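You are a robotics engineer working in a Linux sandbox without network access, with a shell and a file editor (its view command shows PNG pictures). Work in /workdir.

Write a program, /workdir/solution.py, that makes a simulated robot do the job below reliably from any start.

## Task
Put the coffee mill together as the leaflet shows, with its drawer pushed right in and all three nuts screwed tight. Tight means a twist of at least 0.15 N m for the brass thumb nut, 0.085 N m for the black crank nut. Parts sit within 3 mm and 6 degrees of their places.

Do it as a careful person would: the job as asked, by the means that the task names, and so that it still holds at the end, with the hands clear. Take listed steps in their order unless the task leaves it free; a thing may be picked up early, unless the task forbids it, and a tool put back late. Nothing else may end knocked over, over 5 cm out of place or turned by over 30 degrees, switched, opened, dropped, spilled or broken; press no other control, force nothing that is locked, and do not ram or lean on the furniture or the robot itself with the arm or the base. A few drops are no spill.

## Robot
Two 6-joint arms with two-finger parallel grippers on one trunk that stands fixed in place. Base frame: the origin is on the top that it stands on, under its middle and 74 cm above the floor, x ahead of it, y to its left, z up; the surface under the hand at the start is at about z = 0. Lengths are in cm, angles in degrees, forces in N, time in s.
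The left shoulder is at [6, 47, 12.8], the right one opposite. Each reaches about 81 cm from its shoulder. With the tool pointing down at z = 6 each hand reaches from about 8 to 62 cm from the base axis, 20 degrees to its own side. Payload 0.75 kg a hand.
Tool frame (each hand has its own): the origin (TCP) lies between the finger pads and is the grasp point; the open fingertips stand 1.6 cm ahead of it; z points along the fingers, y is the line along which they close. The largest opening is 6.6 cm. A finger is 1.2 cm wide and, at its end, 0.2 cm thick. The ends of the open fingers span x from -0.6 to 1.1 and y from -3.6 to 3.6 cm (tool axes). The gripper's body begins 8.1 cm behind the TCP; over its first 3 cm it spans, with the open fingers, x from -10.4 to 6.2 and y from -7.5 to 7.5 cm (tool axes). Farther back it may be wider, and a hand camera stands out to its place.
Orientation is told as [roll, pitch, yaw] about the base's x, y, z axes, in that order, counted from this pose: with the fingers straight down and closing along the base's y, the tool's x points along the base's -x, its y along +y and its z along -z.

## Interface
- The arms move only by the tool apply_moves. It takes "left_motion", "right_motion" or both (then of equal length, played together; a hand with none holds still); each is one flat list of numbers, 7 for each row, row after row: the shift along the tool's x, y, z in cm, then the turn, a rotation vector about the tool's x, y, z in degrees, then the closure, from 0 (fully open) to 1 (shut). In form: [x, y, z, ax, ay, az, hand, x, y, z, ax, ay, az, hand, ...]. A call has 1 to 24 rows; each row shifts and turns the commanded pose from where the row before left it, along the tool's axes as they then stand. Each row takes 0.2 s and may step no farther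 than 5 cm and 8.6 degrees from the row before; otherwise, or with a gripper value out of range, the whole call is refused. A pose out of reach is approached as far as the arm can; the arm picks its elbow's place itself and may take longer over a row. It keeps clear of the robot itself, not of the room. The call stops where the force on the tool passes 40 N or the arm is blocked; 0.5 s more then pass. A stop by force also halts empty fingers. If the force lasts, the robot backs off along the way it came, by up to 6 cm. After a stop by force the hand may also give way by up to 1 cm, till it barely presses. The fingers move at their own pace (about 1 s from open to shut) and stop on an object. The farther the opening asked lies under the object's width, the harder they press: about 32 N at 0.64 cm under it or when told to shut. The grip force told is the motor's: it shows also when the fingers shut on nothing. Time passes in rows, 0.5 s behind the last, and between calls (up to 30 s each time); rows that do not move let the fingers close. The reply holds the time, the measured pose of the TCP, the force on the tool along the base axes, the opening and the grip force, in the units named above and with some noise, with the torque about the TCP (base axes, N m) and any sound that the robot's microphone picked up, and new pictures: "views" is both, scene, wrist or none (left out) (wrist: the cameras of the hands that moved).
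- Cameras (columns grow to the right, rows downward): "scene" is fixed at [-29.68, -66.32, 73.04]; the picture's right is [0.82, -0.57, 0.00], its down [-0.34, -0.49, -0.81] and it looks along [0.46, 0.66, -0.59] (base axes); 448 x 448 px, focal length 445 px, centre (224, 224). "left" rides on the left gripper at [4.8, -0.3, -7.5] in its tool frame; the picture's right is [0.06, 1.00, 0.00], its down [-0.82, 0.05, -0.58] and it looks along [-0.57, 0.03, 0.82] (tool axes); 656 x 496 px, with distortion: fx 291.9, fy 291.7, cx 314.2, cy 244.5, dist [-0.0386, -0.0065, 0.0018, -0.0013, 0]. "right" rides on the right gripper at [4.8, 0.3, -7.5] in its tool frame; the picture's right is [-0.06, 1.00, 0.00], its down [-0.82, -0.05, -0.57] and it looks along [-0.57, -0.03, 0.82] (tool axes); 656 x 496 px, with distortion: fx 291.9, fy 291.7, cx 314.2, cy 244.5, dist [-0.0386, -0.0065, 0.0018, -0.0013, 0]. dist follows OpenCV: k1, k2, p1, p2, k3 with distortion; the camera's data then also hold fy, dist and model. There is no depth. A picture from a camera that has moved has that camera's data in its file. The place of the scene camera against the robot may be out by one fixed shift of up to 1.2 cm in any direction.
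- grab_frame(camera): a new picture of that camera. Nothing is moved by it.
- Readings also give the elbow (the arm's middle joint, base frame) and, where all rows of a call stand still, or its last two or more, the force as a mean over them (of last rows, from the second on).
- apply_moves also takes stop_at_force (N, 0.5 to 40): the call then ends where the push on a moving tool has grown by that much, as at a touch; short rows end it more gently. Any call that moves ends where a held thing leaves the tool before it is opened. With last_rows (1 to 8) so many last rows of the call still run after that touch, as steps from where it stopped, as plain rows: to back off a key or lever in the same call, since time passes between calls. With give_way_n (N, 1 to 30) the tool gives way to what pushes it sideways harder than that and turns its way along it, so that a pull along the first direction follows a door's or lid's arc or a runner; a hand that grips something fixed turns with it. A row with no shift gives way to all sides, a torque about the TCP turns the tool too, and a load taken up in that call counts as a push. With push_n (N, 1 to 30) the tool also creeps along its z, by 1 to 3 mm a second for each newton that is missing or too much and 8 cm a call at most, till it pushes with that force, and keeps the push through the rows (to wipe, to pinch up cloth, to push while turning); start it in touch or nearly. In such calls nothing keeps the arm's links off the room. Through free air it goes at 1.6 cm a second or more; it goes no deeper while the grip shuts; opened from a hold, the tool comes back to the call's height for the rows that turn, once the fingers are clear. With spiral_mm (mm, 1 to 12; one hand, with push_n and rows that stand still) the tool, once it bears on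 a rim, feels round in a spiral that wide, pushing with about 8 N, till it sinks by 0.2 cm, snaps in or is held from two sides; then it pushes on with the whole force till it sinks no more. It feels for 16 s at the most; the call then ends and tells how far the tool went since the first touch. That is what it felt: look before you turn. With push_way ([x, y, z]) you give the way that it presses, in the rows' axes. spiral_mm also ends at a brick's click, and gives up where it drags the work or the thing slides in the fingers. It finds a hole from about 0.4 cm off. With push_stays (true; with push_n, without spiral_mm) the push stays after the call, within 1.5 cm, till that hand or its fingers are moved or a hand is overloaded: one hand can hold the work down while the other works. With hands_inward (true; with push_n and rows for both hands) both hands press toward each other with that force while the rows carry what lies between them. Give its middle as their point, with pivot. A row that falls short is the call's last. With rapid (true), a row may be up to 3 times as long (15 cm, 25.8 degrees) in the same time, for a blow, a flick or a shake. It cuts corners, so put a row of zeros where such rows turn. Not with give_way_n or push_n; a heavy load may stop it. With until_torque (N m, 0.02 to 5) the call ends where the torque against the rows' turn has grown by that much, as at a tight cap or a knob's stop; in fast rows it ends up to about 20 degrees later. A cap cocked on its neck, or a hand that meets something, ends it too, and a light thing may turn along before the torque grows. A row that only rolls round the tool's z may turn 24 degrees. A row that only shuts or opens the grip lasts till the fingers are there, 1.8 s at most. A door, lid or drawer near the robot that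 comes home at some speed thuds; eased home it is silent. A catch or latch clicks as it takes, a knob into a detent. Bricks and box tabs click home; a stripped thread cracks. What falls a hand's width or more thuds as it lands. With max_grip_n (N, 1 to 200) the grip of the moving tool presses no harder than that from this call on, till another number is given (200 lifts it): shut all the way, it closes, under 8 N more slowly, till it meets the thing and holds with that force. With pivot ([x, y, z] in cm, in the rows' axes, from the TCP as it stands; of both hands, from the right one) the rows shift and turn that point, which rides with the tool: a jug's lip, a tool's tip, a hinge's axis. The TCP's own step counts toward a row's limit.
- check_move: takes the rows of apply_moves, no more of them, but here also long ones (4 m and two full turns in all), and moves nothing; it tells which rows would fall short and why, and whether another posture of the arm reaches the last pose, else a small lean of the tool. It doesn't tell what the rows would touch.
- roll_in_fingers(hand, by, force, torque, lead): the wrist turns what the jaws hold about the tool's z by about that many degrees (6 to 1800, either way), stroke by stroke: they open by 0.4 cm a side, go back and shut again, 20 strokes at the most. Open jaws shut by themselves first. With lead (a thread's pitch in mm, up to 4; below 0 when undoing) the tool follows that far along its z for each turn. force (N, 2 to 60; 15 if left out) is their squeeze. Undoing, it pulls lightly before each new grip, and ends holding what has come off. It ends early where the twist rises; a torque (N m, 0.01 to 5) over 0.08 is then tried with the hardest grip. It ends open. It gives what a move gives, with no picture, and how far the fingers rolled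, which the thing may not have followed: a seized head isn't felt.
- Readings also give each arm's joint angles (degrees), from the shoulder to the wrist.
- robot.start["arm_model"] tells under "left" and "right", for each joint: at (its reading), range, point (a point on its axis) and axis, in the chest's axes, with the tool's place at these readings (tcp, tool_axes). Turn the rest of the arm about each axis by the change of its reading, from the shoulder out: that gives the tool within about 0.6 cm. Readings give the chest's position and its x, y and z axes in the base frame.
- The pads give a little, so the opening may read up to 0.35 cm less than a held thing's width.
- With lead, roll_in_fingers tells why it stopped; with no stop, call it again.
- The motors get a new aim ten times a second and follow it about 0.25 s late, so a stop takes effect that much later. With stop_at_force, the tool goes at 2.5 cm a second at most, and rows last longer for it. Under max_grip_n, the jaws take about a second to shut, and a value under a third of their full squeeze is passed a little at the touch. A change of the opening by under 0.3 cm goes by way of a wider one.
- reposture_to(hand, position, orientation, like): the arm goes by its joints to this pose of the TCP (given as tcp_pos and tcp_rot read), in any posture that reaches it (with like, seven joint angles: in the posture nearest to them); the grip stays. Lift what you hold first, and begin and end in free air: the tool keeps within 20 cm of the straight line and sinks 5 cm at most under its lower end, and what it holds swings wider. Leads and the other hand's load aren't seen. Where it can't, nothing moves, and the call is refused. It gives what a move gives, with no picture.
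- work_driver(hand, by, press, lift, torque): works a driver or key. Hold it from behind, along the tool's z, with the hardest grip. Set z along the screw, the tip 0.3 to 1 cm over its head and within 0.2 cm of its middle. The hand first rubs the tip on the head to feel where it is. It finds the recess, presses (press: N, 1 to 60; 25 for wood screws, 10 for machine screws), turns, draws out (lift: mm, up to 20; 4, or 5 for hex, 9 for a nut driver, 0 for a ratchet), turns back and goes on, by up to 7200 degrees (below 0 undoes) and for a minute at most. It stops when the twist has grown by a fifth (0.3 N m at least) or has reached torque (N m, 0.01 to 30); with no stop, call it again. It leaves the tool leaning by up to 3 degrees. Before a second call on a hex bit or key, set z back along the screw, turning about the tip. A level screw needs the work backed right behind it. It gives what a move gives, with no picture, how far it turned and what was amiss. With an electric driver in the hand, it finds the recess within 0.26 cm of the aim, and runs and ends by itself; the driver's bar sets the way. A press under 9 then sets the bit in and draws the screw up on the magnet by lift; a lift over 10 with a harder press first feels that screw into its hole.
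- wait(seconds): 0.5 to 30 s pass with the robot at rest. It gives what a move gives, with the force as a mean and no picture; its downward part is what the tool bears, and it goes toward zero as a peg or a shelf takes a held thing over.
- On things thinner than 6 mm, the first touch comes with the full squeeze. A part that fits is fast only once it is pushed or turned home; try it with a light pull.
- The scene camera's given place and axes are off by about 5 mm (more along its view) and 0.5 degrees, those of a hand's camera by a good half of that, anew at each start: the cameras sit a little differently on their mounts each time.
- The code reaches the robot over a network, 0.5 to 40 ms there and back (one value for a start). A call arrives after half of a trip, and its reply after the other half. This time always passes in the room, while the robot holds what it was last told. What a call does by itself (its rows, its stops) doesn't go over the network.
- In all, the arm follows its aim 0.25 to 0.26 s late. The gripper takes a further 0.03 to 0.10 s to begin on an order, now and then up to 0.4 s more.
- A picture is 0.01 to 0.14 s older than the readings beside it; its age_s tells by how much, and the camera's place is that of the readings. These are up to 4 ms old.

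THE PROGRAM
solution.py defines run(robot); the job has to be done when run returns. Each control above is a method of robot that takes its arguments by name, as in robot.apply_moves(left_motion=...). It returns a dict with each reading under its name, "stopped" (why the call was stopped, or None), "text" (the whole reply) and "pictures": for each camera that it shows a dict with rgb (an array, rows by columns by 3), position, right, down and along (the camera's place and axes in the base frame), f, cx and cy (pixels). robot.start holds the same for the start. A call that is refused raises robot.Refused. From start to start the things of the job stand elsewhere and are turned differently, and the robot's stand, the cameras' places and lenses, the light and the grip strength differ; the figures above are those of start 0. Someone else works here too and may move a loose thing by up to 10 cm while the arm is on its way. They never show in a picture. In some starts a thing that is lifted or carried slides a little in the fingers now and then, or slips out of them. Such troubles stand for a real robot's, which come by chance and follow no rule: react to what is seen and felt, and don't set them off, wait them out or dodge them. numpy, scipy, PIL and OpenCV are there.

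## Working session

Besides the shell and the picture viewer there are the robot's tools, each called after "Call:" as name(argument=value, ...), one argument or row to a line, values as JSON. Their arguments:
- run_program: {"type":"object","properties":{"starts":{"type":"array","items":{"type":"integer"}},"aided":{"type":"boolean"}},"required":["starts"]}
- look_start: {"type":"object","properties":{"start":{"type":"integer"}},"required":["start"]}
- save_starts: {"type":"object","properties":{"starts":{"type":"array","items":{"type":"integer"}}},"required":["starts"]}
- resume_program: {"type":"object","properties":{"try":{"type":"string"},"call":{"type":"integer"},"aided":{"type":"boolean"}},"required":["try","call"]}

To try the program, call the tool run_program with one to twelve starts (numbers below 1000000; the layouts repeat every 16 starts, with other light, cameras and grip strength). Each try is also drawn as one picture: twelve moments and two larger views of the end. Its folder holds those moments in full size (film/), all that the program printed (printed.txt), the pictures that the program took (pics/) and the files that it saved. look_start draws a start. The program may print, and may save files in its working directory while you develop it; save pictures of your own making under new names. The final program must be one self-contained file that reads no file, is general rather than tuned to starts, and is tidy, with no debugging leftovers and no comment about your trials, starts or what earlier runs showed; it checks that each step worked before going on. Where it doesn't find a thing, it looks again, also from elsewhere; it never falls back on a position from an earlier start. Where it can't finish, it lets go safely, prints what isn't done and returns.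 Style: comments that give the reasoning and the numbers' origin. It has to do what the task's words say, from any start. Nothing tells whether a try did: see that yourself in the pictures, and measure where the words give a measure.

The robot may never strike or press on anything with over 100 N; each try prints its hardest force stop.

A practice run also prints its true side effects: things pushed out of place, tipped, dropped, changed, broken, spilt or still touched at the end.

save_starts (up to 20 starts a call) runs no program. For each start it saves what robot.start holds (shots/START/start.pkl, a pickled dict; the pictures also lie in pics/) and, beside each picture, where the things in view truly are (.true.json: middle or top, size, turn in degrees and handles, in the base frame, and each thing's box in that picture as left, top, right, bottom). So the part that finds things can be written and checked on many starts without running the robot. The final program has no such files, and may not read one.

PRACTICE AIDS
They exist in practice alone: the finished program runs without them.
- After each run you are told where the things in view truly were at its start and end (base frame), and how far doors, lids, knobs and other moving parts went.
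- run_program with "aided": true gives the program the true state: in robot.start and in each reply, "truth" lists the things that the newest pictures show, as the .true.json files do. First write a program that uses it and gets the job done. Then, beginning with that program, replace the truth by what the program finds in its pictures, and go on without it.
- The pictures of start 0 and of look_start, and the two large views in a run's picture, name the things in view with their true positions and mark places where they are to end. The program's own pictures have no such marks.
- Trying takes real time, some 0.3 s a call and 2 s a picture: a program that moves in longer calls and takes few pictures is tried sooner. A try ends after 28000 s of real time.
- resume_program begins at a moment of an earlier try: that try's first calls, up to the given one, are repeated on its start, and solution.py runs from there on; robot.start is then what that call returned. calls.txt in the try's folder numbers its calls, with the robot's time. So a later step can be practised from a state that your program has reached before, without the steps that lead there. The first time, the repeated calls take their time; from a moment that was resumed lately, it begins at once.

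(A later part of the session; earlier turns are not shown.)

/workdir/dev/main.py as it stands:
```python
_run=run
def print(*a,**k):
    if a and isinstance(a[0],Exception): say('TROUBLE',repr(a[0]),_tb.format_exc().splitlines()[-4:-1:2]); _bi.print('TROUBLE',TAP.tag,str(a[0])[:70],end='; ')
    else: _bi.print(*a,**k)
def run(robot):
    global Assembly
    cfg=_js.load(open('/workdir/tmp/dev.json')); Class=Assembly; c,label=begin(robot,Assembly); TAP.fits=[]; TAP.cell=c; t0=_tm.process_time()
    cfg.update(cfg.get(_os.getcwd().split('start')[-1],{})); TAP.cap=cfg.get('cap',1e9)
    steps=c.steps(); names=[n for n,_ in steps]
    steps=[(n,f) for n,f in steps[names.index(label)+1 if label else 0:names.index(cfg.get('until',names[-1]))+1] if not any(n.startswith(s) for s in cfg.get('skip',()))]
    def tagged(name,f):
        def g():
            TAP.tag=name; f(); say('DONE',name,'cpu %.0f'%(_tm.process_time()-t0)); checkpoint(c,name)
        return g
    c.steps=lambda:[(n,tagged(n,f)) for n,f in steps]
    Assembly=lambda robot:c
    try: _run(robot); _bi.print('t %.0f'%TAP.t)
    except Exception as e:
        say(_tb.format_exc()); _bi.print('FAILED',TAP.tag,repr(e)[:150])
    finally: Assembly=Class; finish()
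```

```bash
cd /workdir; cp -r src tmp/src_v1; sh dev/mk.sh '{"cap":2800}'; cat dev/mk.sh
```

```text
built
#!/bin/sh
# usage: mk.sh 'json config' [checkpoint] [experiment file]
cd /workdir; cat src/[a-z]_*.py dev/harness.py dev/main.py $3 > solution.py; echo "$1" > tmp/dev.json; [ -n "$2" ] && echo /workdir/runs/$2 > tmp/resume.txt; python -c "import runpy; runpy.run_path(\"solution.py\")" && echo built
```

Call:
run_program(
  starts=[106,107,108,109,110,111,123,125,127,116,119,121],
  aided=true,
)

```text
start 106: the program ran to its end; ended at 1142 s after 1116 calls; force stops 0; side effects: none; picture: runs/035_start106/film.png
truly, at the start (base frame, cm): small grounds drawer middle [9.8, 18.4, 2.4], turned -101.0 degrees; steel burr spindle middle [0.0, 31.0, 6.6], turned -92.0 degrees; grey ring burr middle [8.6, 28.4, 1.1], turned -94.0 degrees; green iron hopper middle [24.8, 21.9, 2.0], turned -98.0 degrees; white bearing bush middle [25.3, -27.2, 1.0], turned -113.0 degrees; brass hopper cover middle [36.3, -2.5, 0.6], turned -111.0 degrees; black notched collar middle [25.1, -15.7, 0.5], turned -101.0 degrees; balanced steel crank middle [14.0, -18.2, 1.6], turned -95.0 degrees; black crank nut middle [9.8, -31.6, 1.0], turned -85.0 degrees; cherry mill case middle [18.5, 2.0, 5.9], turned -90.0 degrees; leaflet middle [40.8, -31.3, 13.3], turned -93.0 degrees
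truly, at the end (base frame, cm): small grounds drawer middle [16.2, -0.1, 3.6], turned -91.0 degrees; steel burr spindle middle [18.6, -0.1, 12.2], turned -150.0 degrees; grey ring burr middle [18.7, -0.2, 9.7], turned -114.0 degrees; green iron hopper middle [18.7, -0.1, 12.0], turned 133.0 degrees; white bearing bush middle [25.3, -27.2, 1.0], turned -113.0 degrees; brass hopper cover middle [36.3, -2.5, 0.6], turned -111.0 degrees; black notched collar middle [25.1, -15.7, 0.5], turned -101.0 degrees; balanced steel crank middle [8.6, -16.8, 1.6], turned -99.0 degrees; brass thumb nut middle [13.2, 5.5, 11.8], turned 58.0 degrees; brass thumb nut middle [21.0, -0.1, 14.1], turned 75.0 degrees; black crank nut middle [9.8, -31.6, 1.0], turned -85.0 degrees; leaflet middle [40.8, -31.3, 13.3], turned -93.0 degrees; beech spindle block middle [0.0, 31.2, 0.9], turned -91.0 degrees
TROUBLE parts within reach the thumb nut could not be picked up; TROUBLE hopper stopped in row 10 (left hand): the held thing left the tool; the comma; TROUBLE hopper the hopper has left the fingers; TROUBLE second thumb nut stopped in row 8 (right hand): the held thing left the tool; the comma; TROUBLE second thumb nut the thumb nut has left the fingers; TROUBLE second thumb nut the thumb nut could not be picked up; TROUBLE second thumb nut the thumb nut could not be picked up; TROUBLE second thumb nut the thumb nut could not be picked up; TROUBLE second thumb nut stopped in row 16 (right hand): the held thing left the tool; the comm; TROUBLE second thumb nut the thumb nut has left the fingers; TROUBLE second thumb nut the thumb nut is nowhere to be seen; Not done: second thumb nut, bush, cover, collar, crank, crank nut, hands clear
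t 1142

start 107: the program ran to its end; ended at 1124 s after 932 calls; force stops 0; side effects: none; picture: runs/035_start107/film.png
truly, at the start (base frame, cm): small grounds drawer middle [13.0, 17.1, 2.4], turned -65.0 degrees; steel burr spindle middle [5.0, 30.6, 6.6], turned -95.0 degrees; grey ring burr middle [24.6, 31.8, 1.1], turned -61.0 degrees; green iron hopper middle [34.5, 16.1, 2.0], turned -87.0 degrees; white bearing bush middle [3.1, -26.4, 1.0], turned -53.0 degrees; brass hopper cover middle [21.6, -16.6, 0.6], turned -114.0 degrees; black notched collar middle [23.3, -28.1, 0.5], turned -75.0 degrees; balanced steel crank middle [10.0, -15.1, 1.6], turned -100.0 degrees; brass thumb nut middle [-2.9, -17.2, 1.3], turned -65.0 degrees; black crank nut middle [7.8, -29.9, 1.0], turned -64.0 degrees; leaflet middle [40.0, -24.1, 13.3], turned -89.0 degrees; beech spindle block middle [5.0, 30.6, 0.9], turned -95.0 degrees
truly, at the end (base frame, cm): small grounds drawer middle [16.2, 0.1, 3.6], turned -90.0 degrees; green iron hopper middle [18.7, 0.0, 12.0], turned 135.0 degrees; brass hopper cover middle [18.7, 0.1, 14.6], turned -83.0 degrees; black notched collar middle [18.7, 0.1, 15.7], turned -35.0 degrees; balanced steel crank middle [18.6, -0.9, 17.7], turned -94.0 degrees; brass thumb nut middle [13.1, 5.7, 11.8], turned -22.0 degrees; brass thumb nut middle [24.3, -5.5, 11.8], turned -60.0 degrees; black crank nut middle [18.7, 0.1, 18.2], turned 154.0 degrees; leaflet middle [40.0, -24.1, 13.3], turned -89.0 degrees; beech spindle block middle [5.0, 30.8, 0.9], turned -95.0 degrees
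The mill is put together.
t 1124

start 108: the program ran to its end; ended at 1047 s after 819 calls; force stops 0; side effects: none; picture: runs/035_start108/film.png
truly, at the start (base frame, cm): small grounds drawer middle [13.7, 16.7, 2.4], turned -86.0 degrees; steel burr spindle middle [6.5, 32.0, 6.6], turned -81.0 degrees; grey ring burr middle [20.5, 26.5, 1.1], turned -53.0 degrees; green iron hopper middle [35.7, 16.5, 2.0], turned -119.0 degrees; white bearing bush middle [20.0, -29.7, 1.0], turned -115.0 degrees; brass hopper cover middle [22.7, -14.3, 0.6], turned -88.0 degrees; black notched collar middle [25.3, -26.7, 0.5], turned -74.0 degrees; balanced steel crank middle [11.9, -16.2, 1.6], turned -104.0 degrees; brass thumb nut middle [5.9, -13.7, 1.3], turned -79.0 degrees; brass thumb nut middle [1.0, -17.9, 1.3], turned -84.0 degrees; black crank nut middle [5.9, -24.7, 1.0], turned -84.0 degrees; leaflet middle [40.0, -16.2, 13.3], turned -92.0 degrees
truly, at the end (base frame, cm): small grounds drawer middle [15.8, 0.2, 3.6], turned -92.0 degrees; green iron hopper middle [18.4, 0.0, 12.0], turned 133.0 degrees; brass hopper cover middle [18.4, 0.1, 14.6], turned 31.0 degrees; black notched collar middle [18.5, 0.1, 15.7], turned -160.0 degrees; balanced steel crank middle [18.3, -0.9, 17.7], turned -100.0 degrees; brass thumb nut middle [12.9, 5.8, 11.8], turned -72.0 degrees; brass thumb nut middle [23.8, -5.6, 11.8], turned -80.0 degrees; black crank nut middle [18.5, 0.1, 18.2], turned -93.0 degrees; leaflet middle [40.0, -16.2, 13.3], turned -92.0 degrees; beech spindle block middle [6.5, 32.1, 0.9], turned -81.0 degrees; cherry mill case middle [18.3, 0.1, 5.9], turned -92.0 degrees
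The mill is put together.
t 1047

start 109: the program ran to its end; ended at 1099 s after 917 calls; force stops 0; side effects: none; picture: runs/035_start109/film.png
truly, at the start (base frame, cm): small grounds drawer middle [10.3, 17.7, 2.4], turned -86.0 degrees; steel burr spindle middle [5.6, 29.0, 6.6], turned -73.0 degrees; grey ring burr middle [16.4, 30.1, 1.1], turned -88.0 degrees; green iron hopper middle [25.7, 21.5, 2.0], turned -90.0 degrees; white bearing bush middle [13.1, -29.0, 1.0], turned -63.0 degrees; brass hopper cover middle [20.6, -12.6, 0.6], turned -78.0 degrees; black notched collar middle [20.5, -24.7, 0.5], turned -89.0 degrees; balanced steel crank middle [10.5, -14.3, 1.6], turned -83.0 degrees; brass thumb nut middle [8.1, 2.5, 1.3], turned -94.0 degrees; brass thumb nut middle [-0.4, -10.0, 1.3], turned -121.0 degrees; black crank nut middle [3.5, -27.8, 1.0], turned -62.0 degrees; cherry mill case middle [18.5, 2.0, 5.9], turned -90.0 degrees; leaflet middle [40.6, -24.2, 13.3], turned -94.0 degrees; beech spindle block middle [5.6, 29.0, 0.9], turned -73.0 degrees
truly, at the end (base frame, cm): small grounds drawer middle [15.7, 0.1, 3.6], turned -91.0 degrees; green iron hopper middle [18.2, -0.1, 12.0], turned 135.0 degrees; brass hopper cover middle [18.2, 0.0, 14.6], turned -20.0 degrees; black notched collar middle [18.3, 0.0, 15.7], turned -94.0 degrees; balanced steel crank middle [18.2, -1.0, 17.6], turned -94.0 degrees; brass thumb nut middle [12.7, 5.7, 11.8], turned -157.0 degrees; brass thumb nut middle [23.7, -5.7, 11.8], turned -80.0 degrees; black crank nut middle [18.3, 0.0, 18.2], turned -66.0 degrees; leaflet middle [40.6, -24.2, 13.3], turned -94.0 degrees; beech spindle block middle [5.6, 29.1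, 0.9], turned -73.0 degrees
TROUBLE parts within reach the case has not followed the hand; TROUBLE crank the crank has left the fingers; The mill is put together.
t 1099

start 110: the program ran to its end; ended at 958 s after 766 calls; force stops 0; side effects: none; picture: runs/035_start110/film.png
truly, at the start (base frame, cm): small grounds drawer middle [8.2, 15.6, 2.4], turned -85.0 degrees; steel burr spindle middle [2.7, 26.0, 6.6], turned -84.0 degrees; grey ring burr middle [14.6, 33.4, 1.1], turned -89.0 degrees; green iron hopper middle [33.3, 14.3, 2.0], turned -98.0 degrees; white bearing bush middle [-0.3, -23.2, 1.0], turned -101.0 degrees; brass hopper cover middle [21.2, -15.9, 0.6], turned -82.0 degrees; black notched collar middle [16.7, -28.3, 0.5], turned -94.0 degrees; balanced steel crank middle [11.5, -15.9, 1.6], turned -96.0 degrees; brass thumb nut middle [-2.4, -16.9, 1.3], turned -125.0 degrees; leaflet middle [39.4, -29.2, 13.3], turned -91.0 degrees; cherry mill case middle [18.5, 2.0, 5.9], turned -90.0 degrees
truly, at the end (base frame, cm): small grounds drawer middle [16.0, 0.0, 3.6], turned -90.0 degrees; green iron hopper middle [18.5, 0.0, 12.0], turned 134.0 degrees; brass hopper cover middle [18.5, 0.0, 14.6], turned -53.0 degrees; black notched collar middle [18.5, 0.0, 15.7], turned -90.0 degrees; balanced steel crank middle [18.5, -1.0, 17.7], turned -91.0 degrees; brass thumb nut middle [12.9, 5.6, 11.8], turned -72.0 degrees; brass thumb nut middle [24.0, -5.7, 11.8], turned -141.0 degrees; black crank nut middle [18.5, 0.1, 18.2], turned -122.0 degrees; leaflet middle [39.4, -29.2, 13.3], turned -91.0 degrees; beech spindle block middle [2.7, 26.1, 0.9], turned -84.0 degrees
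The mill is put together.
t 958

start 111: the program ran to its end; ended at 1023 s after 835 calls; force stops 0; side effects: none; picture: runs/035_start111/film.png
truly, at the start (base frame, cm): small grounds drawer middle [2.0, 9.9, 2.4], turned -91.0 degrees; steel burr spindle middle [5.7, 30.8, 6.6], turned -106.0 degrees; grey ring burr middle [16.1, 29.6, 1.1], turned -89.0 degrees; green iron hopper middle [25.9, 22.2, 2.0], turned -88.0 degrees; white bearing bush middle [15.5, -32.7, 1.0], turned -91.0 degrees; brass hopper cover middle [22.0, -16.7, 0.6], turned -73.0 degrees; black notched collar middle [21.1, -29.0, 0.5], turned -75.0 degrees; balanced steel crank middle [11.6, -15.4, 1.6], turned -81.0 degrees; brass thumb nut middle [3.1, -12.6, 1.3], turned -124.0 degrees; brass thumb nut middle [5.1, -20.4, 1.3], turned -96.0 degrees; black crank nut middle [6.9, -27.6, 1.0], turned -75.0 degrees; leaflet middle [39.7, -23.1, 13.3], turned -92.0 degrees
truly, at the end (base frame, cm): small grounds drawer middle [15.8, 0.1, 3.6], turned -90.0 degrees; green iron hopper middle [18.2, 0.0, 12.0], turned 135.0 degrees; brass hopper cover middle [18.2, 0.0, 14.6], turned -39.0 degrees; black notched collar middle [18.3, 0.0, 15.7], turned -151.0 degrees; balanced steel crank middle [18.2, -1.0, 17.6], turned -91.0 degrees; brass thumb nut middle [12.6, 5.6, 11.8], turned -110.0 degrees; brass thumb nut middle [23.9, -5.5, 11.8], turned -76.0 degrees; black crank nut middle [18.2, 0.0, 18.2], turned -89.0 degrees; leaflet middle [39.7, -23.1, 13.3], turned -92.0 degrees; beech spindle block middle [5.7, 30.9, 0.9], turned -106.0 degrees
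The mill is put together.
t 1023

start 123: the program ran to its end; ended at 1032 s after 832 calls; force stops 0; side effects: none; picture: runs/035_start123/film.png
truly, at the start (base frame, cm): small grounds drawer middle [13.0, 17.1, 2.4], turned -65.0 degrees; steel burr spindle middle [5.0, 30.6, 6.6], turned -95.0 degrees; grey ring burr middle [24.6, 31.8, 1.1], turned -61.0 degrees; green iron hopper middle [34.5, 16.1, 2.0], turned -87.0 degrees; white bearing bush middle [3.1, -26.4, 1.0], turned -53.0 degrees; brass hopper cover middle [21.6, -16.6, 0.6], turned -114.0 degrees; black notched collar middle [23.3, -28.1, 0.5], turned -75.0 degrees; balanced steel crank middle [10.0, -15.1, 1.6], turned -100.0 degrees; brass thumb nut middle [7.9, -5.3, 1.3], turned -96.0 degrees; brass thumb nut middle [-2.9, -17.2, 1.3], turned -65.0 degrees; black crank nut middle [7.8, -29.9, 1.0], turned -64.0 degrees; leaflet middle [40.0, -24.1, 13.3], turned -89.0 degrees; cherry mill case middle [18.5, 2.0, 5.9], turned -90.0 degrees; beech spindle block middle [5.0, 30.6, 0.9], turned -95.0 degrees
truly, at the end (base frame, cm): small grounds drawer middle [16.2, 0.0, 3.6], turned -90.0 degrees; green iron hopper middle [18.7, 0.0, 12.0], turned 134.0 degrees; brass hopper cover middle [18.7, -0.1, 14.6], turned -86.0 degrees; black notched collar middle [18.7, 0.0, 15.7], turned -41.0 degrees; balanced steel crank middle [18.6, -1.0, 17.6], turned -101.0 degrees; brass thumb nut middle [13.1, 5.6, 11.8], turned -39.0 degrees; brass thumb nut middle [24.2, -5.7, 11.8], turned -70.0 degrees; black crank nut middle [18.7, 0.0, 18.2], turned 158.0 degrees; leaflet middle [40.0, -24.1, 13.3], turned -89.0 degrees; beech spindle block middle [5.0, 30.8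, 0.9], turned -95.0 degrees
The mill is put together.
t 1032

start 125: the program ran to its end; ended at 1024 s after 838 calls; force stops 0; side effects: none; picture: runs/035_start125/film.png
truly, at the start (base frame, cm): small grounds drawer middle [10.3, 17.7, 2.4], turned -86.0 degrees; steel burr spindle middle [5.6, 29.0, 6.6], turned -73.0 degrees; grey ring burr middle [16.4, 30.1, 1.1], turned -88.0 degrees; green iron hopper middle [25.7, 21.5, 2.0], turned -90.0 degrees; white bearing bush middle [13.1, -29.0, 1.0], turned -63.0 degrees; brass hopper cover middle [20.6, -12.6, 0.6], turned -78.0 degrees; black notched collar middle [20.5, -24.7, 0.5], turned -89.0 degrees; balanced steel crank middle [10.5, -14.3, 1.6], turned -83.0 degrees; brass thumb nut middle [8.1, 2.5, 1.3], turned -94.0 degrees; brass thumb nut middle [-0.4, -10.0, 1.3], turned -121.0 degrees; black crank nut middle [3.5, -27.8, 1.0], turned -62.0 degrees; leaflet middle [40.6, -24.2, 13.3], turned -94.0 degrees; cherry mill case middle [18.5, 2.0, 5.9], turned -90.0 degrees; beech spindle block middle [5.6, 29.0, 0.9], turned -73.0 degrees
truly, at the end (base frame, cm): small grounds drawer middle [15.6, 0.0, 3.6], turned -89.0 degrees; green iron hopper middle [18.1, -0.1, 12.0], turned 136.0 degrees; brass hopper cover middle [18.1, -0.1, 14.6], turned -15.0 degrees; black notched collar middle [18.1, 0.0, 15.7], turned -90.0 degrees; balanced steel crank middle [18.1, -1.0, 17.6], turned -90.0 degrees; brass thumb nut middle [12.4, 5.5, 11.8], turned 172.0 degrees; brass thumb nut middle [23.7, -5.5, 11.8], turned -77.0 degrees; black crank nut middle [18.1, 0.0, 18.2], turned -70.0 degrees; leaflet middle [40.6, -24.2, 13.3], turned -94.0 degrees; beech spindle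 block middle [5.6, 29.1, 0.9], turned -73.0 degrees
The mill is put together.
t 1024

start 127: the program ran to its end; ended at 1014 s after 833 calls; force stops 0; side effects: none; picture: runs/035_start127/film.png
truly, at the start (base frame, cm): small grounds drawer middle [2.0, 9.9, 2.4], turned -91.0 degrees; steel burr spindle middle [5.7, 30.8, 6.6], turned -106.0 degrees; grey ring burr middle [16.1, 29.6, 1.1], turned -89.0 degrees; green iron hopper middle [25.9, 22.2, 2.0], turned -88.0 degrees; white bearing bush middle [15.5, -32.7, 1.0], turned -91.0 degrees; brass hopper cover middle [22.0, -16.7, 0.6], turned -73.0 degrees; black notched collar middle [21.1, -29.0, 0.5], turned -75.0 degrees; balanced steel crank middle [11.6, -15.4, 1.6], turned -81.0 degrees; brass thumb nut middle [3.1, -12.6, 1.3], turned -124.0 degrees; brass thumb nut middle [5.1, -20.4, 1.3], turned -96.0 degrees; black crank nut middle [6.9, -27.6, 1.0], turned -75.0 degrees; leaflet middle [39.7, -23.1, 13.3], turned -92.0 degrees; beech spindle block middle [5.7, 30.8, 0.9], turned -106.0 degrees
truly, at the end (base frame, cm): small grounds drawer middle [15.7, -0.1, 3.6], turned -92.0 degrees; green iron hopper middle [18.1, -0.2, 12.0], turned 133.0 degrees; brass hopper cover middle [18.1, -0.2, 14.6], turned -45.0 degrees; black notched collar middle [18.1, -0.1, 15.7], turned -93.0 degrees; balanced steel crank middle [18.1, -1.1, 17.7], turned -92.0 degrees; brass thumb nut middle [12.7, 5.6, 11.8], turned -120.0 degrees; brass thumb nut middle [23.5, -6.0, 11.8], turned -84.0 degrees; black crank nut middle [18.1, -0.1, 18.2], turned -81.0 degrees; leaflet middle [39.7, -23.1, 13.3], turned -92.0 degrees; beech spindle block middle [5.7, 30.8, 0.9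], turned -106.0 degrees
The mill is put together.
t 1014

start 116: the program ran to its end; ended at 1036 s after 846 calls; force stops 0; side effects: none; picture: runs/035_start116/film.png
truly, at the start (base frame, cm): small grounds drawer middle [6.3, 16.7, 2.4], turned -83.0 degrees; steel burr spindle middle [4.7, 27.3, 6.6], turned -115.0 degrees; grey ring burr middle [14.2, 27.4, 1.1], turned -72.0 degrees; green iron hopper middle [32.3, 24.0, 2.0], turned -91.0 degrees; white bearing bush middle [11.7, -28.3, 1.0], turned -101.0 degrees; brass hopper cover middle [23.2, -17.0, 0.6], turned -92.0 degrees; black notched collar middle [20.3, -29.6, 0.5], turned -109.0 degrees; balanced steel crank middle [12.1, -15.1, 1.6], turned -123.0 degrees; brass thumb nut middle [7.3, -5.5, 1.3], turned -63.0 degrees; brass thumb nut middle [-1.1, -18.9, 1.3], turned -72.0 degrees; leaflet middle [41.3, -30.7, 13.3], turned -91.0 degrees; beech spindle block middle [4.7, 27.3, 0.9], turned -115.0 degrees
truly, at the end (base frame, cm): small grounds drawer middle [15.9, 0.4, 3.6], turned -91.0 degrees; green iron hopper middle [18.3, 0.3, 12.0], turned 134.0 degrees; brass hopper cover middle [18.3, 0.3, 14.6], turned -77.0 degrees; black notched collar middle [18.4, 0.3, 15.7], turned -91.0 degrees; balanced steel crank middle [18.3, -0.8, 17.7], turned -93.0 degrees; brass thumb nut middle [12.8, 5.9, 11.8], turned -47.0 degrees; brass thumb nut middle [23.9, -5.4, 11.8], turned -75.0 degrees; black crank nut middle [18.4, 0.3, 18.2], turned -74.0 degrees; leaflet middle [41.3, -30.7, 13.3], turned -91.0 degrees; beech spindle block middle [4.7, 27.4, 0.9], turned -115.0 degrees
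The mill is put together.
t 1036

start 119: the program ran to its end; ended at 1148 s after 897 calls; force stops 0; side effects: none; picture: runs/035_start119/film.png
truly, at the start (base frame, cm): small grounds drawer middle [8.5, 13.4, 2.4], turned -105.0 degrees; steel burr spindle middle [-1.2, 24.5, 6.6], turned -82.0 degrees; grey ring burr middle [23.1, 17.6, 1.1], turned -91.0 degrees; green iron hopper middle [34.9, 6.2, 2.0], turned -84.0 degrees; white bearing bush middle [-0.2, -26.0, 1.0], turned -73.0 degrees; brass hopper cover middle [23.6, -18.7, 0.6], turned -89.0 degrees; black notched collar middle [19.5, -30.8, 0.5], turned -76.0 degrees; balanced steel crank middle [15.1, -20.3, 1.6], turned -100.0 degrees; brass thumb nut middle [6.5, -5.8, 1.3], turned -89.0 degrees; brass thumb nut middle [7.1, -27.2, 1.3], turned -122.0 degrees; leaflet middle [42.1, -33.1, 13.3], turned -88.0 degrees; cherry mill case middle [18.5, -3.0, 5.9], turned -90.0 degrees
truly, at the end (base frame, cm): small grounds drawer middle [15.2, -1.0, 3.6], turned -91.0 degrees; green iron hopper middle [17.7, -0.9, 12.0], turned 133.0 degrees; brass hopper cover middle [17.7, -0.8, 14.6], turned -75.0 degrees; black notched collar middle [17.8, -0.9, 15.7], turned -38.0 degrees; balanced steel crank middle [17.7, -1.9, 17.7], turned -98.0 degrees; brass thumb nut middle [12.2, 4.8, 11.8], turned 68.0 degrees; brass thumb nut middle [23.1, -6.7, 11.8], turned -141.0 degrees; black crank nut middle [17.8, -0.9, 18.2], turned -86.0 degrees; leaflet middle [42.1, -33.1, 13.3], turned -88.0 degrees; beech spindle block middle [-1.3, 24.6, 0.9], turned -82.0 degrees
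The mill is put together.
t 1148

start 121: the program ran to its end; ended at 1022 s after 828 calls; force stops 0; side effects: none; picture: runs/035_start121/film.png
truly, at the start (base frame, cm): small grounds drawer middle [3.2, 12.2, 2.4], turned -89.0 degrees; steel burr spindle middle [-0.6, 25.0, 6.6], turned -63.0 degrees; grey ring burr middle [9.8, 27.9, 1.1], turned -119.0 degrees; green iron hopper middle [28.3, 20.6, 2.0], turned -99.0 degrees; white bearing bush middle [13.4, -33.0, 1.0], turned -90.0 degrees; brass hopper cover middle [22.5, -22.4, 0.6], turned -104.0 degrees; black notched collar middle [20.8, -33.6, 0.5], turned -72.0 degrees; balanced steel crank middle [10.4, -23.1, 1.6], turned -115.0 degrees; brass thumb nut middle [4.5, -8.0, 1.3], turned -116.0 degrees; brass thumb nut middle [0.7, -21.2, 1.3], turned -123.0 degrees; black crank nut middle [3.3, -33.7, 1.0], turned -98.0 degrees; leaflet middle [41.3, -34.8, 13.3], turned -93.0 degrees
truly, at the end (base frame, cm): small grounds drawer middle [15.7, -1.0, 3.6], turned -91.0 degrees; green iron hopper middle [18.2, -1.2, 12.0], turned 134.0 degrees; brass hopper cover middle [18.2, -1.1, 14.6], turned -93.0 degrees; black notched collar middle [18.1, -1.1, 15.7], turned -27.0 degrees; balanced steel crank middle [18.2, -2.1, 17.7], turned -87.0 degrees; brass thumb nut middle [12.7, 4.7, 11.8], turned -119.0 degrees; brass thumb nut middle [23.6, -6.8, 11.8], turned -123.0 degrees; black crank nut middle [18.2, -1.1, 18.2], turned -129.0 degrees; leaflet middle [41.3, -34.8, 13.3], turned -93.0 degrees; beech spindle block middle [-0.5, 25.0, 0.9], turned -63.0 degrees; cherry mill case middle [18.2, -1.1, 5.9], turned -91.0 degrees
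The mill is put together.
t 1022
```

```bash
cd /workdir; cat dev/tr.sh; ls runs/035_start106; sed -n 1,200p dev/harness.py
```

```text
#!/bin/sh
# tr.sh run from to [pattern]
r=$(echo $1 | sed 's/s/_start/'); awk -v a=$2 -v b=$3 '/^\[[0-9]+ /{n=substr($1,2)+0} n>=a&&n<=b' /workdir/runs/$r/trace.txt | grep -v '^  \|Traceback\|CHECKP' | grep -E "${4:-.}" | sed 's/  */ /g; s/\[ /[/g; s/the left tool went since the first touch/went/; s/the right tool went since the first touch/went/; s/stopped in row [0-9]* (.* hand): //; s/it sank and bears again, or is held from two sides/SANK/' | cut -c1-${W:-190}
calls.txt
ck_128.pkl
ck_174.pkl
ck_246.pkl
ck_274.pkl
ck_294.pkl
ck_343.pkl
ck_404.pkl
ck_494.pkl
ck_62.pkl
ck_679.pkl
film
film.png
log.pkl
pics
printed.txt
solution.py
trace.txt


# ---- development harness (never part of the final program)
import pickle as _pk, json as _js, os as _os, time as _tm, builtins as _bi, traceback as _tb
np.set_printoptions(precision=2,suppress=True,linewidth=220)
class Tap:
    def __init__(s,robot,start,n=0):
        s.robot,s.start,s.n,s.Refused=robot,start,n,robot.Refused; s.calls=[]; s.cap=1e9; s.views=[]; s.tag=''; s.truth={}; s.t=0; s.note(robot.start)
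    def note(s,o):
        s.last=o; s.t=o.get('t',s.t)
        for t in o.get('truth') or []: s.truth[t['name']]=t
    def __getattr__(s,name):
        f=getattr(s.robot,name)
        def call(**k):
            if s.t>getattr(s,'cap',1e9) or s.n>2600: raise RuntimeError('time cap')
            o=f(**k); s.n+=1; s.note(o); s.calls.append((s.n,name,s.tag,k,{a:b for a,b in o.items() if a not in('pictures',)}))
            if o.get('stopped'): say('STOP',o['stopped'][:150])
            return o
        return call
TAP=None
def say(*a):
    with open('trace.txt','a') as f: _bi.print('[%d %.0f]'%(TAP.n,TAP.t),*[('%.3f'%x if isinstance(x,float) else x) for x in a],file=f)
_look=Arm.look
def _rec(a):
    v=_look(a); p=dict(TAP.last['pictures'][a.name]); p['rgb']=(cv2.imencode('.png',p['rgb']) if TAP.tag=='survey' else cv2.imencode('.jpg',p['rgb'],[cv2.IMWRITE_JPEG_QUALITY,98,cv2.IMWRITE_JPEG_SAMPLING_FACTOR,cv2.IMWRITE_JPEG_SAMPLING_FACTOR_444]))[1]; v.n=TAP.n
    TAP.views.append(dict(n=TAP.n,name=a.name,pic=p,tag=TAP.tag,joints=v.joints,width=a.width,truth=TAP.last.get('truth'),errors=a.errors,mount=a.mount,pose=v.pose,held=a.held and a.held.name,grasp=a.grasp)); return v
Arm.look=_rec
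def _plain(v,things):
    if isinstance(v,Thing): return ('@thing',things.index(v))
    if isinstance(v,dict): return ('@dict',[(_plain(k,things),_plain(x,things)) for k,x in v.items()])
    if isinstance(v,list): return ('@list',[_plain(x,things) for x in v])
    if v is None or isinstance(v,(int,float,str,np.ndarray,np.generic,tuple)): return v
    raise TypeError
def _unplain(v,things):
    if isinstance(v,tuple) and v and isinstance(v[0],str):
        if v[0]=='@thing': return things[v[1]]
        if v[0]=='@dict': return {_unplain(k,things):_unplain(x,things) for k,x in v[1]}
        if v[0]=='@list': return [_unplain(x,things) for x in v[1]]
    return v
def _objects(c): things=[c.case,c.leaflet,*c.loose]; return things,[c,*c.arms,*things]
def checkpoint(c,label):
    things,objs=_objects(c); state=[]
    for o in objs:
        d={}
        for k,v in vars(o).items():
            if k in('reply','level','period','colour','robot','arms') or (o in things and k not in('pose','home')): continue
            try: d[k]=_plain(v,things)
            except (TypeError,ValueError): pass
        state.append(d)
    _pk.dump(dict(start=TAP.start,state=state,n=TAP.n,label=label),open('ck_%d.pkl'%TAP.n,'wb')); say('CHECKPOINT',label)
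def begin(robot,Class):
    """returns the cell, and the checkpoint's label if this is a resumed try"""
    global TAP
    ck=None
    if robot.start.get('t',0)>0 or 'arm_model' not in robot.start: ck=_pk.load(open(open('/workdir/tmp/resume.txt').read().strip(),'rb'))
    TAP=Tap(robot,ck['start'] if ck else robot.start,ck['n'] if ck else 0); c=Class(TAP)
    if ck:
        things,objs=_objects(c)
        for o,d in zip(objs,ck['state']): vars(o).update({k:_unplain(v,things) for k,v in d.items()})
        if 'left_tcp_pos' in robot.start:
            for a in c.arms: a.read(robot.start)
    return c,ck and ck['label']
def finish():
    b=_pk.dumps(dict(log=TAP.views,calls=TAP.calls,start=TAP.start,fits=getattr(TAP,'fits',[])))
    open('log.pkl','wb').write(b)
_fit=Fit.__init__
def _fit2(s,outlines,x,sigma,blurs):
    _fit(s,outlines,x,sigma,blurs)
    if TAP and getattr(outlines[0].view,'n',0) and TAP.tag!='survey':
        TAP.fits.append([(o.view.n,NAMES.get(id(o.shape),'?'),s.score,(o.at+o.across*o.shift(s.x)[:,None]).astype(np.float16),o.hits(s.x),s.x) for o in outlines])
Fit.__init__=_fit2
NAMES={id(v):k for k,v in list(globals().items()) if isinstance(v,Shape)}
def _show(r):
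    if isinstance(r,Fit): return 'fit %.2f/%d%s %s'%(r.score,r.count,' w%.2f'%r.worth if hasattr(r,'worth') else '',r.x[:6])
    if isinstance(r,np.ndarray) and r.shape==(4,4): return '(%.2f %.2f %.2f y%.1f t%.1f)'%(*r[:3,3],yaw_of(r if r[2,2]>0 else r@frame(turn=FINGERS_DOWN)),min(tilt_of(r),180-tilt_of(r)))
    if isinstance(r,(Arm,Thing)): return r.name
    if isinstance(r,(tuple,list)): return ' '.join(_show(x) for x in r[:6])
    if isinstance(r,float): return '%.2f'%r
    return '' if isinstance(r,(View,cKDTree)) else str(r)[:60]
def watch(C,name,extra=None,args=True):
    if not hasattr(C,name): return
    f=getattr(C,name)
    def g(s,*a,**k):
        r=f(s,*a,**k); say(name,_show(a) if args else '','->',_show(r),*(extra(s,r,*a,**k) if extra else ())); return r
    setattr(C,name,g)
def _true(name):
    t=[t for t in TAP.last.get('truth') or TAP.truth.values() if name.split()[-1] in t['name'] and name.split()[0] in t['name'] and (name!='hopper' or 'iron' in t['name']) and (name!='crank' or 'steel' in t['name']) and (name!='spindle' or 'steel' in t['name'])]
    if name=='thumb nut': t=sorted(t,key=lambda x:min(norm(np.array(x['centre'])-a.tool[:3,3]) for a in TAP.cell.arms))[:1]
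    return ['TRUE %s y%d t%d z%s'%(x['centre'][:2],x['yaw'],x['tilt'],x['foot_top_z'][0]) for x in t]
watch(Search,'judge',lambda s,r,t,g:() if TAP.tag=='survey' else ()) if 0 else None
watch(Handling,'spot',lambda s,r,a,t:(_show(t.pose),'%.2f'%TAP.fits[-1][0][2] if TAP.fits else '',*_true(t.name)))
watch(Handling,'reach_for',args=False)
watch(Handling,'seek',lambda s,r,t:(_show(t.pose),*_true(t.name)))
watch(Handling,'check_load',lambda s,r,a,v:('w%.2f'%a.width,'grasp',a.grasp[:3,3],*_true(a.held.name)),args=False)
def _txt(r): return [l.replace('the commanded pose is now the measured one','') for l in r['text'].splitlines() if not l.startswith(('left','right','chest','t:'))]
watch(Arm,'glide',lambda a,r,g,*x,**k:(x[:2],gap(a.tool,g),'F',a.force.round(),*(_true(a.held.name) if a.held else ())),args=False)
watch(Arm,'press',lambda a,r,*x,**k:(k,_show(a.tool),'F',a.force.round(),*(_true(a.held.name) if a.held else ()),_txt(a.reply)),args=False)
watch(Assembly,'sight',lambda s,r,a,**k:('%.2f'%TAP.fits[-1][0][2],*_true('case')),args=False)
watch(Assembly,'line_up',args=False)
watch(Assembly,'inspect',lambda s,r,v,c,p,*x:(p.name,_show(r.pose),*_true(p.name)),args=False)
watch(Assembly,'room_for_drawer',lambda s,r,a:(_show(s.case.pose),))
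watch(Assembly,'move_case',lambda s,r,g:(_show(s.case.pose),*_true('case')))
watch(Assembly,'drawer_gap',lambda s,r,a:(*_true('drawer'),*_true('case')))
watch(Assembly,'put_down')
watch(Assembly,'check_seat')
watch(Assembly,'find_case',lambda s,r:(_show(s.case.pose),*_true('case')))
```

```bash
cd /workdir; W=220 sh dev/tr.sh 035s106 0 330 '.' | head -120
```

```text
[62 57] DONE survey cpu 16
[128 136] seek ring burr -> None (8.46 28.73 0.01 y0.1 t0.0) TRUE [8.6, 28.4] y-94 t0 z0.0
[128 136] DONE finding all parts cpu 23
[128 136] move_case (17.95 2.18 0.00 y-0.1 t0.0) -> None (17.95 2.18 0.00 y-0.1 t0.0) TRUE [18.5, 2.0] y-90 t0 z0.0
[134 153] reach_for -> right (0.38 -0.66 2.44 y-60.0 t24.0)
[135 153] spot right thumb nut -> 0.16 (1.29 -7.15 0.22 y2.2 t0.0) 0.84 TRUE [1.9, -7.5] y-65 t0 z0.0
[138 156] glide -> False (1.1, 1.5) [0.24 -1.11 2.52 -0.55 0.22 0.14] F [-1. 9. -4.]
[152 158] reach_for -> None
[170 158] reach_for -> None
[170 158] TROUBLE Trouble('the thumb nut could not be picked up') [' ~~~~~~~~~^^^^^^', ' raise Trouble(f"the {thing.name} could not be picked up")']
[174 173] DONE parts within reach cpu 40
[179 173] room_for_drawer left -> (18.95 3.18 0.00 y-24.1 t0.0) (17.95 2.18 0.00 y-0.1 t0.0)
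[182 179] sight -> (18.00 2.15 0.11 y-0.2 t0.6) 0.81 TRUE [18.5, 2.0] y-90 t0 z0.0
[189 186] glide -> True (0, 0.6) [0.07 0.06 -0.03 -0.14 -0.11 0.25] F [2. -2. 4.]
[192 191] sight -> (18.84 3.46 0.08 y-15.8 t0.7) 0.73 TRUE [19.3, 3.4] y-106 t0 z0.0
[194 193] sight -> (19.65 3.64 0.10 y-22.7 t0.7) 0.73 TRUE [20.1, 3.6] y-112 t0 z0.0
[196 195] sight -> (19.70 3.58 0.08 y-23.2 t0.7) 0.75 TRUE [20.2, 3.5] y-113 t0 z0.0
[198 196] sight -> (19.73 3.53 0.11 y-23.6 t0.7) 0.75 TRUE [20.2, 3.5] y-113 t0 z0.0
[200 197] sight -> (19.73 3.50 0.11 y-23.6 t0.7) 0.76 TRUE [20.2, 3.4] y-113 t0 z0.0
[202 198] sight -> (19.74 3.45 0.13 y-24.0 t0.7) 0.75 TRUE [20.2, 3.4] y-114 t0 z0.0
[205 200] sight -> (19.66 3.42 0.09 y-23.6 t0.7) 0.80 TRUE [20.1, 3.3] y-113 t0 z0.0
[205 200] move_case (18.95 3.18 0.00 y-24.1 t0.0) -> None (19.53 3.42 0.00 y-23.6 t0.0) TRUE [20.1, 3.3] y-113 t0 z0.0
[209 205] reach_for -> left (1.96 0.00 3.93 y0.0 t15.0)
[210 205] spot left drawer -> 0.14 (5.33 19.17 -0.07 y-11.5 t0.0) 0.82 TRUE [9.8, 18.4] y-101 t0 z0.0
[214 209] glide -> True (1.1, 1.5) [-0.04 -0.1 1.08 -0.02 -0.01 0.04] F [-1. -1. 4.]
[215 209] spot left drawer -> 0.04 (5.32 19.13 -0.06 y-11.9 t0.0) 0.76 TRUE [9.8, 18.4] y-101 t0 z0.0
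[219 213] glide -> True (0,) [-0.05 0.01 0.04 0.05 0.28 0.01] F [-1. -1. 4.]
[222 216] check_load -> fit 0.84/719 [-0.08 0.01 -0.03 0.86 -0.46 -0.07] w5.51 grasp [2.77 -0.03 3.3 ] TRUE [9.7, 18.3] y-101 t0 z2.6
[225 217] check_load -> fit 0.78/718 [-0. -0. -0. -0.48 -0.16 -0.11] w5.51 grasp [2.75 -0.02 3.3 ] TRUE [6.5, 9.2] y-113 t1 z2.0
[225 217] sight -> (19.48 3.12 0.29 y-24.1 t0.7) 0.83 TRUE [20.1, 3.3] y-113 t0 z0.0
[227 218] check_load -> fit 0.76/721 [0.01 -0. -0.01 0.2 0.05 0.03] w5.51 grasp [2.76 -0.03 3.29] TRUE [6.7, 8.7] y-114 t3 z1.8
[227 218] sight -> (19.52 3.15 0.29 y-24.1 t0.8) 0.80 TRUE [20.1, 3.3] y-113 t0 z0.0
[235 226] glide -> True (0,) [0.03 0.08 0.04 -0.24 0.1 0.09] F [-1. 7. 1.] TRUE [8.1, 8.6] y-113 t2 z1.2
[238 235] check_load -> fit 0.71/568 [-0. 0. 0. 0.34 -1.47 0.18] w5.51 grasp [2.71 -0.03 3.35] TRUE [9.7, 7.8] y-114 t2 z1.2
[238 235] sight -> (19.42 3.17 0.27 y-24.7 t0.7) 0.81 TRUE [20.1, 3.3] y-113 t0 z0.0
[238 235] ENTER [-15.27 -0.11 1.47] [-0. 1.85 0.21] TRUE [9.7, 7.8] y-114 t2 z1.2 TRUE [20.1, 3.3] y-113 t0 z0.0
[243 240] glide -> False (0, 0.7) [-1.53 0.57 -0.08 0.17 0.31 0.16] F [-4. 10. 1.] TRUE [11.5, 6.9] y-113 t2 z1.2
[244 240] check_load -> fit 0.69/503 [0. -0. 0. 0.14 0.17 0.01] w5.51 grasp [2.72 -0.04 3.35] TRUE [11.5, 6.9] y-113 t2 z1.2
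[244 240] sight -> (19.51 3.16 0.21 y-24.7 t0.7) 0.80 TRUE [20.1, 3.3] y-113 t0 z0.0
[246 243] DONE drawer cpu 44
[251 244] sight -> (19.57 3.06 0.30 y-23.8 t0.8) 0.85 TRUE [20.1, 3.3] y-113 t0 z0.0
[251 244] inspect -> fit 0.91/366 [0.01 -0.06 -0.11 -0.2 -0.88 -0.18] drawer (-13.43 -0.06 1.09 y-0.2 t0.9) TRUE [11.4, 7.0] y-113 t1 z1.0
[251 244] GAP 7.012 TRUE [11.4, 7.0] y-113 t1 z1.0 TRUE [20.1, 3.3] y-113 t0 z0.0
[256 250] glide -> True (0, 1.2) [-0.13 -0.03 0.04 0.11 0.3 0.01] F [-1. 0. 4.]
[266 259] glide -> True (1, 0.8) [-0.96 0.48 0.05 -0.04 -0.04 -0.19] F [-1. 8. 1.]
[270 263] glide -> False (0, 0.3) [-0.54 0.16 0.09 0.26 0.17 -0.13] F [-5. -4. -5.]
[274 265] sight -> (19.60 3.12 0.21 y-23.7 t0.9) 0.84 TRUE [20.1, 3.3] y-113 t0 z0.0
[274 265] inspect -> fit 0.82/258 [0.17 0. 0.05 -0.24 -0.03 -0.06] drawer (-6.51 0.00 1.25 y-0.1 t0.2) TRUE [17.8, 4.3] y-113 t0 z1.2
[274 265] GAP 0.094 TRUE [17.8, 4.3] y-113 t0 z1.2 TRUE [20.1, 3.3] y-113 t0 z0.0
[274 265] DONE drawer right in cpu 45
[279 270] sight -> (19.63 3.44 0.08 y-23.6 t0.7) 0.86 TRUE [20.1, 3.3] y-113 t0 z0.0
[286 277] glide -> True (0, 0.6) [-0. -0.02 0.09 0.14 0.09 -0.08] F [1. -1. 4.]
[289 282] sight -> (18.39 0.41 0.13 y-4.9 t0.7) 0.73 TRUE [18.9, 0.3] y-95 t0 z0.0
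[291 284] sight -> (18.13 -0.11 0.12 y-1.1 t0.6) 0.74 TRUE [18.7, -0.2] y-91 t0 z0.0
[294 286] sight -> (18.16 -0.06 0.12 y-1.1 t0.6) 0.87 TRUE [18.7, -0.2] y-91 t0 z0.0
[294 286] move_case (17.95 0.18 0.00 y-0.1 t0.0) -> None (18.06 -0.09 0.00 y-1.1 t0.0) TRUE [18.7, -0.2] y-91 t0 z0.0
[294 286] DONE case back in its place cpu 46
[297 291] reach_for -> left (0.11 0.03 7.53 y15.0 t12.0)
[298 291] spot left spindle -> 0.19 (-0.24 31.15 0.60 y24.7 t0.0) 0.66 TRUE [0.0, 31.0] y-92 t0 z0.7
[301 294] glide -> True (1.1, 1.5) [0.01 0.03 1.18 -0.13 0.28 0.02] F [-0. -1. 4.]
[302 294] spot left spindle -> 0.05 (-0.29 31.14 0.64 y24.5 t0.0) 0.60 TRUE [0.0, 31.0] y-92 t0 z0.7
[306 298] glide -> True (0,) [-0.09 0.01 -0.03 0. -0.01 -0.09] F [-0. -1. 5.]
[309 300] check_load -> fit 0.76/355 [-0.13 0.01 0.08 -0.23 0.66 -3.22] w0.95 grasp [1.55 -0.04 7.37] TRUE [-0.1, 31.1] y-91 t0 z3.3
[313 305] check_load -> fit 0.73/350 [0.02 -0. -0.04 0.02 0.17 0.16] w0.95 grasp [1.59 -0.04 7.32] TRUE [18.6, 0.1] y-151 t1 z11.5
[313 305] sight -> (18.10 -0.07 0.03 y-1.0 t0.4) 0.87 TRUE [18.7, -0.2] y-91 t0 z0.0
[314 306] glide -> True (3.9,) [-0.12 -0.12 3.54 1.38 0.35 0.1 ] F [0. 1. 2.] TRUE [18.5, -0.1] y-151 t1 z9.9
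[315 306] check_load -> fit 0.71/352 [0.01 0. -0.01 0.03 -0.26 0.22] w0.95 grasp [1.56 -0.03 7.32] TRUE [18.5, -0.1] y-151 t1 z9.9
[315 306] sight -> (18.12 -0.09 0.04 y-1.0 t0.5) 0.91 TRUE [18.7, -0.2] y-91 t0 z0.0
[320 311] glide -> True (3.9,) [-0.04 0.15 3.85 0.35 0.02 0.03] F [0. -1. 1.] TRUE [18.5, 0.1] y-150 t1 z10.3
[321 311] check_load -> fit 0.74/358 [0. 0. 0. 0.11 0.1 0.61] w0.95 grasp [1.58 -0.03 7.32] TRUE [18.5, 0.1] y-150 t1 z10.3
[321 311] sight -> (18.11 -0.08 0.06 y-1.0 t0.4) 0.93 TRUE [18.7, -0.2] y-91 t0 z0.0
[328 317] glide -> True (3.9,) [0. -0.04 3.88 -0.24 0.05 -0.09] F [0. -1. 2.] TRUE [18.6, -0.1] y-150 t1 z10.3
[328 317] line_up -> (17.95 -0.08 13.94 y-48.5 t12.9)
[330 319] glide -> True (2.5, 1.2) [0.18 0.16 2.43 0.28 -0.41 0.38] F [0. -1. 2.] TRUE [18.8, 0.1] y-149 t1 z8.8
```

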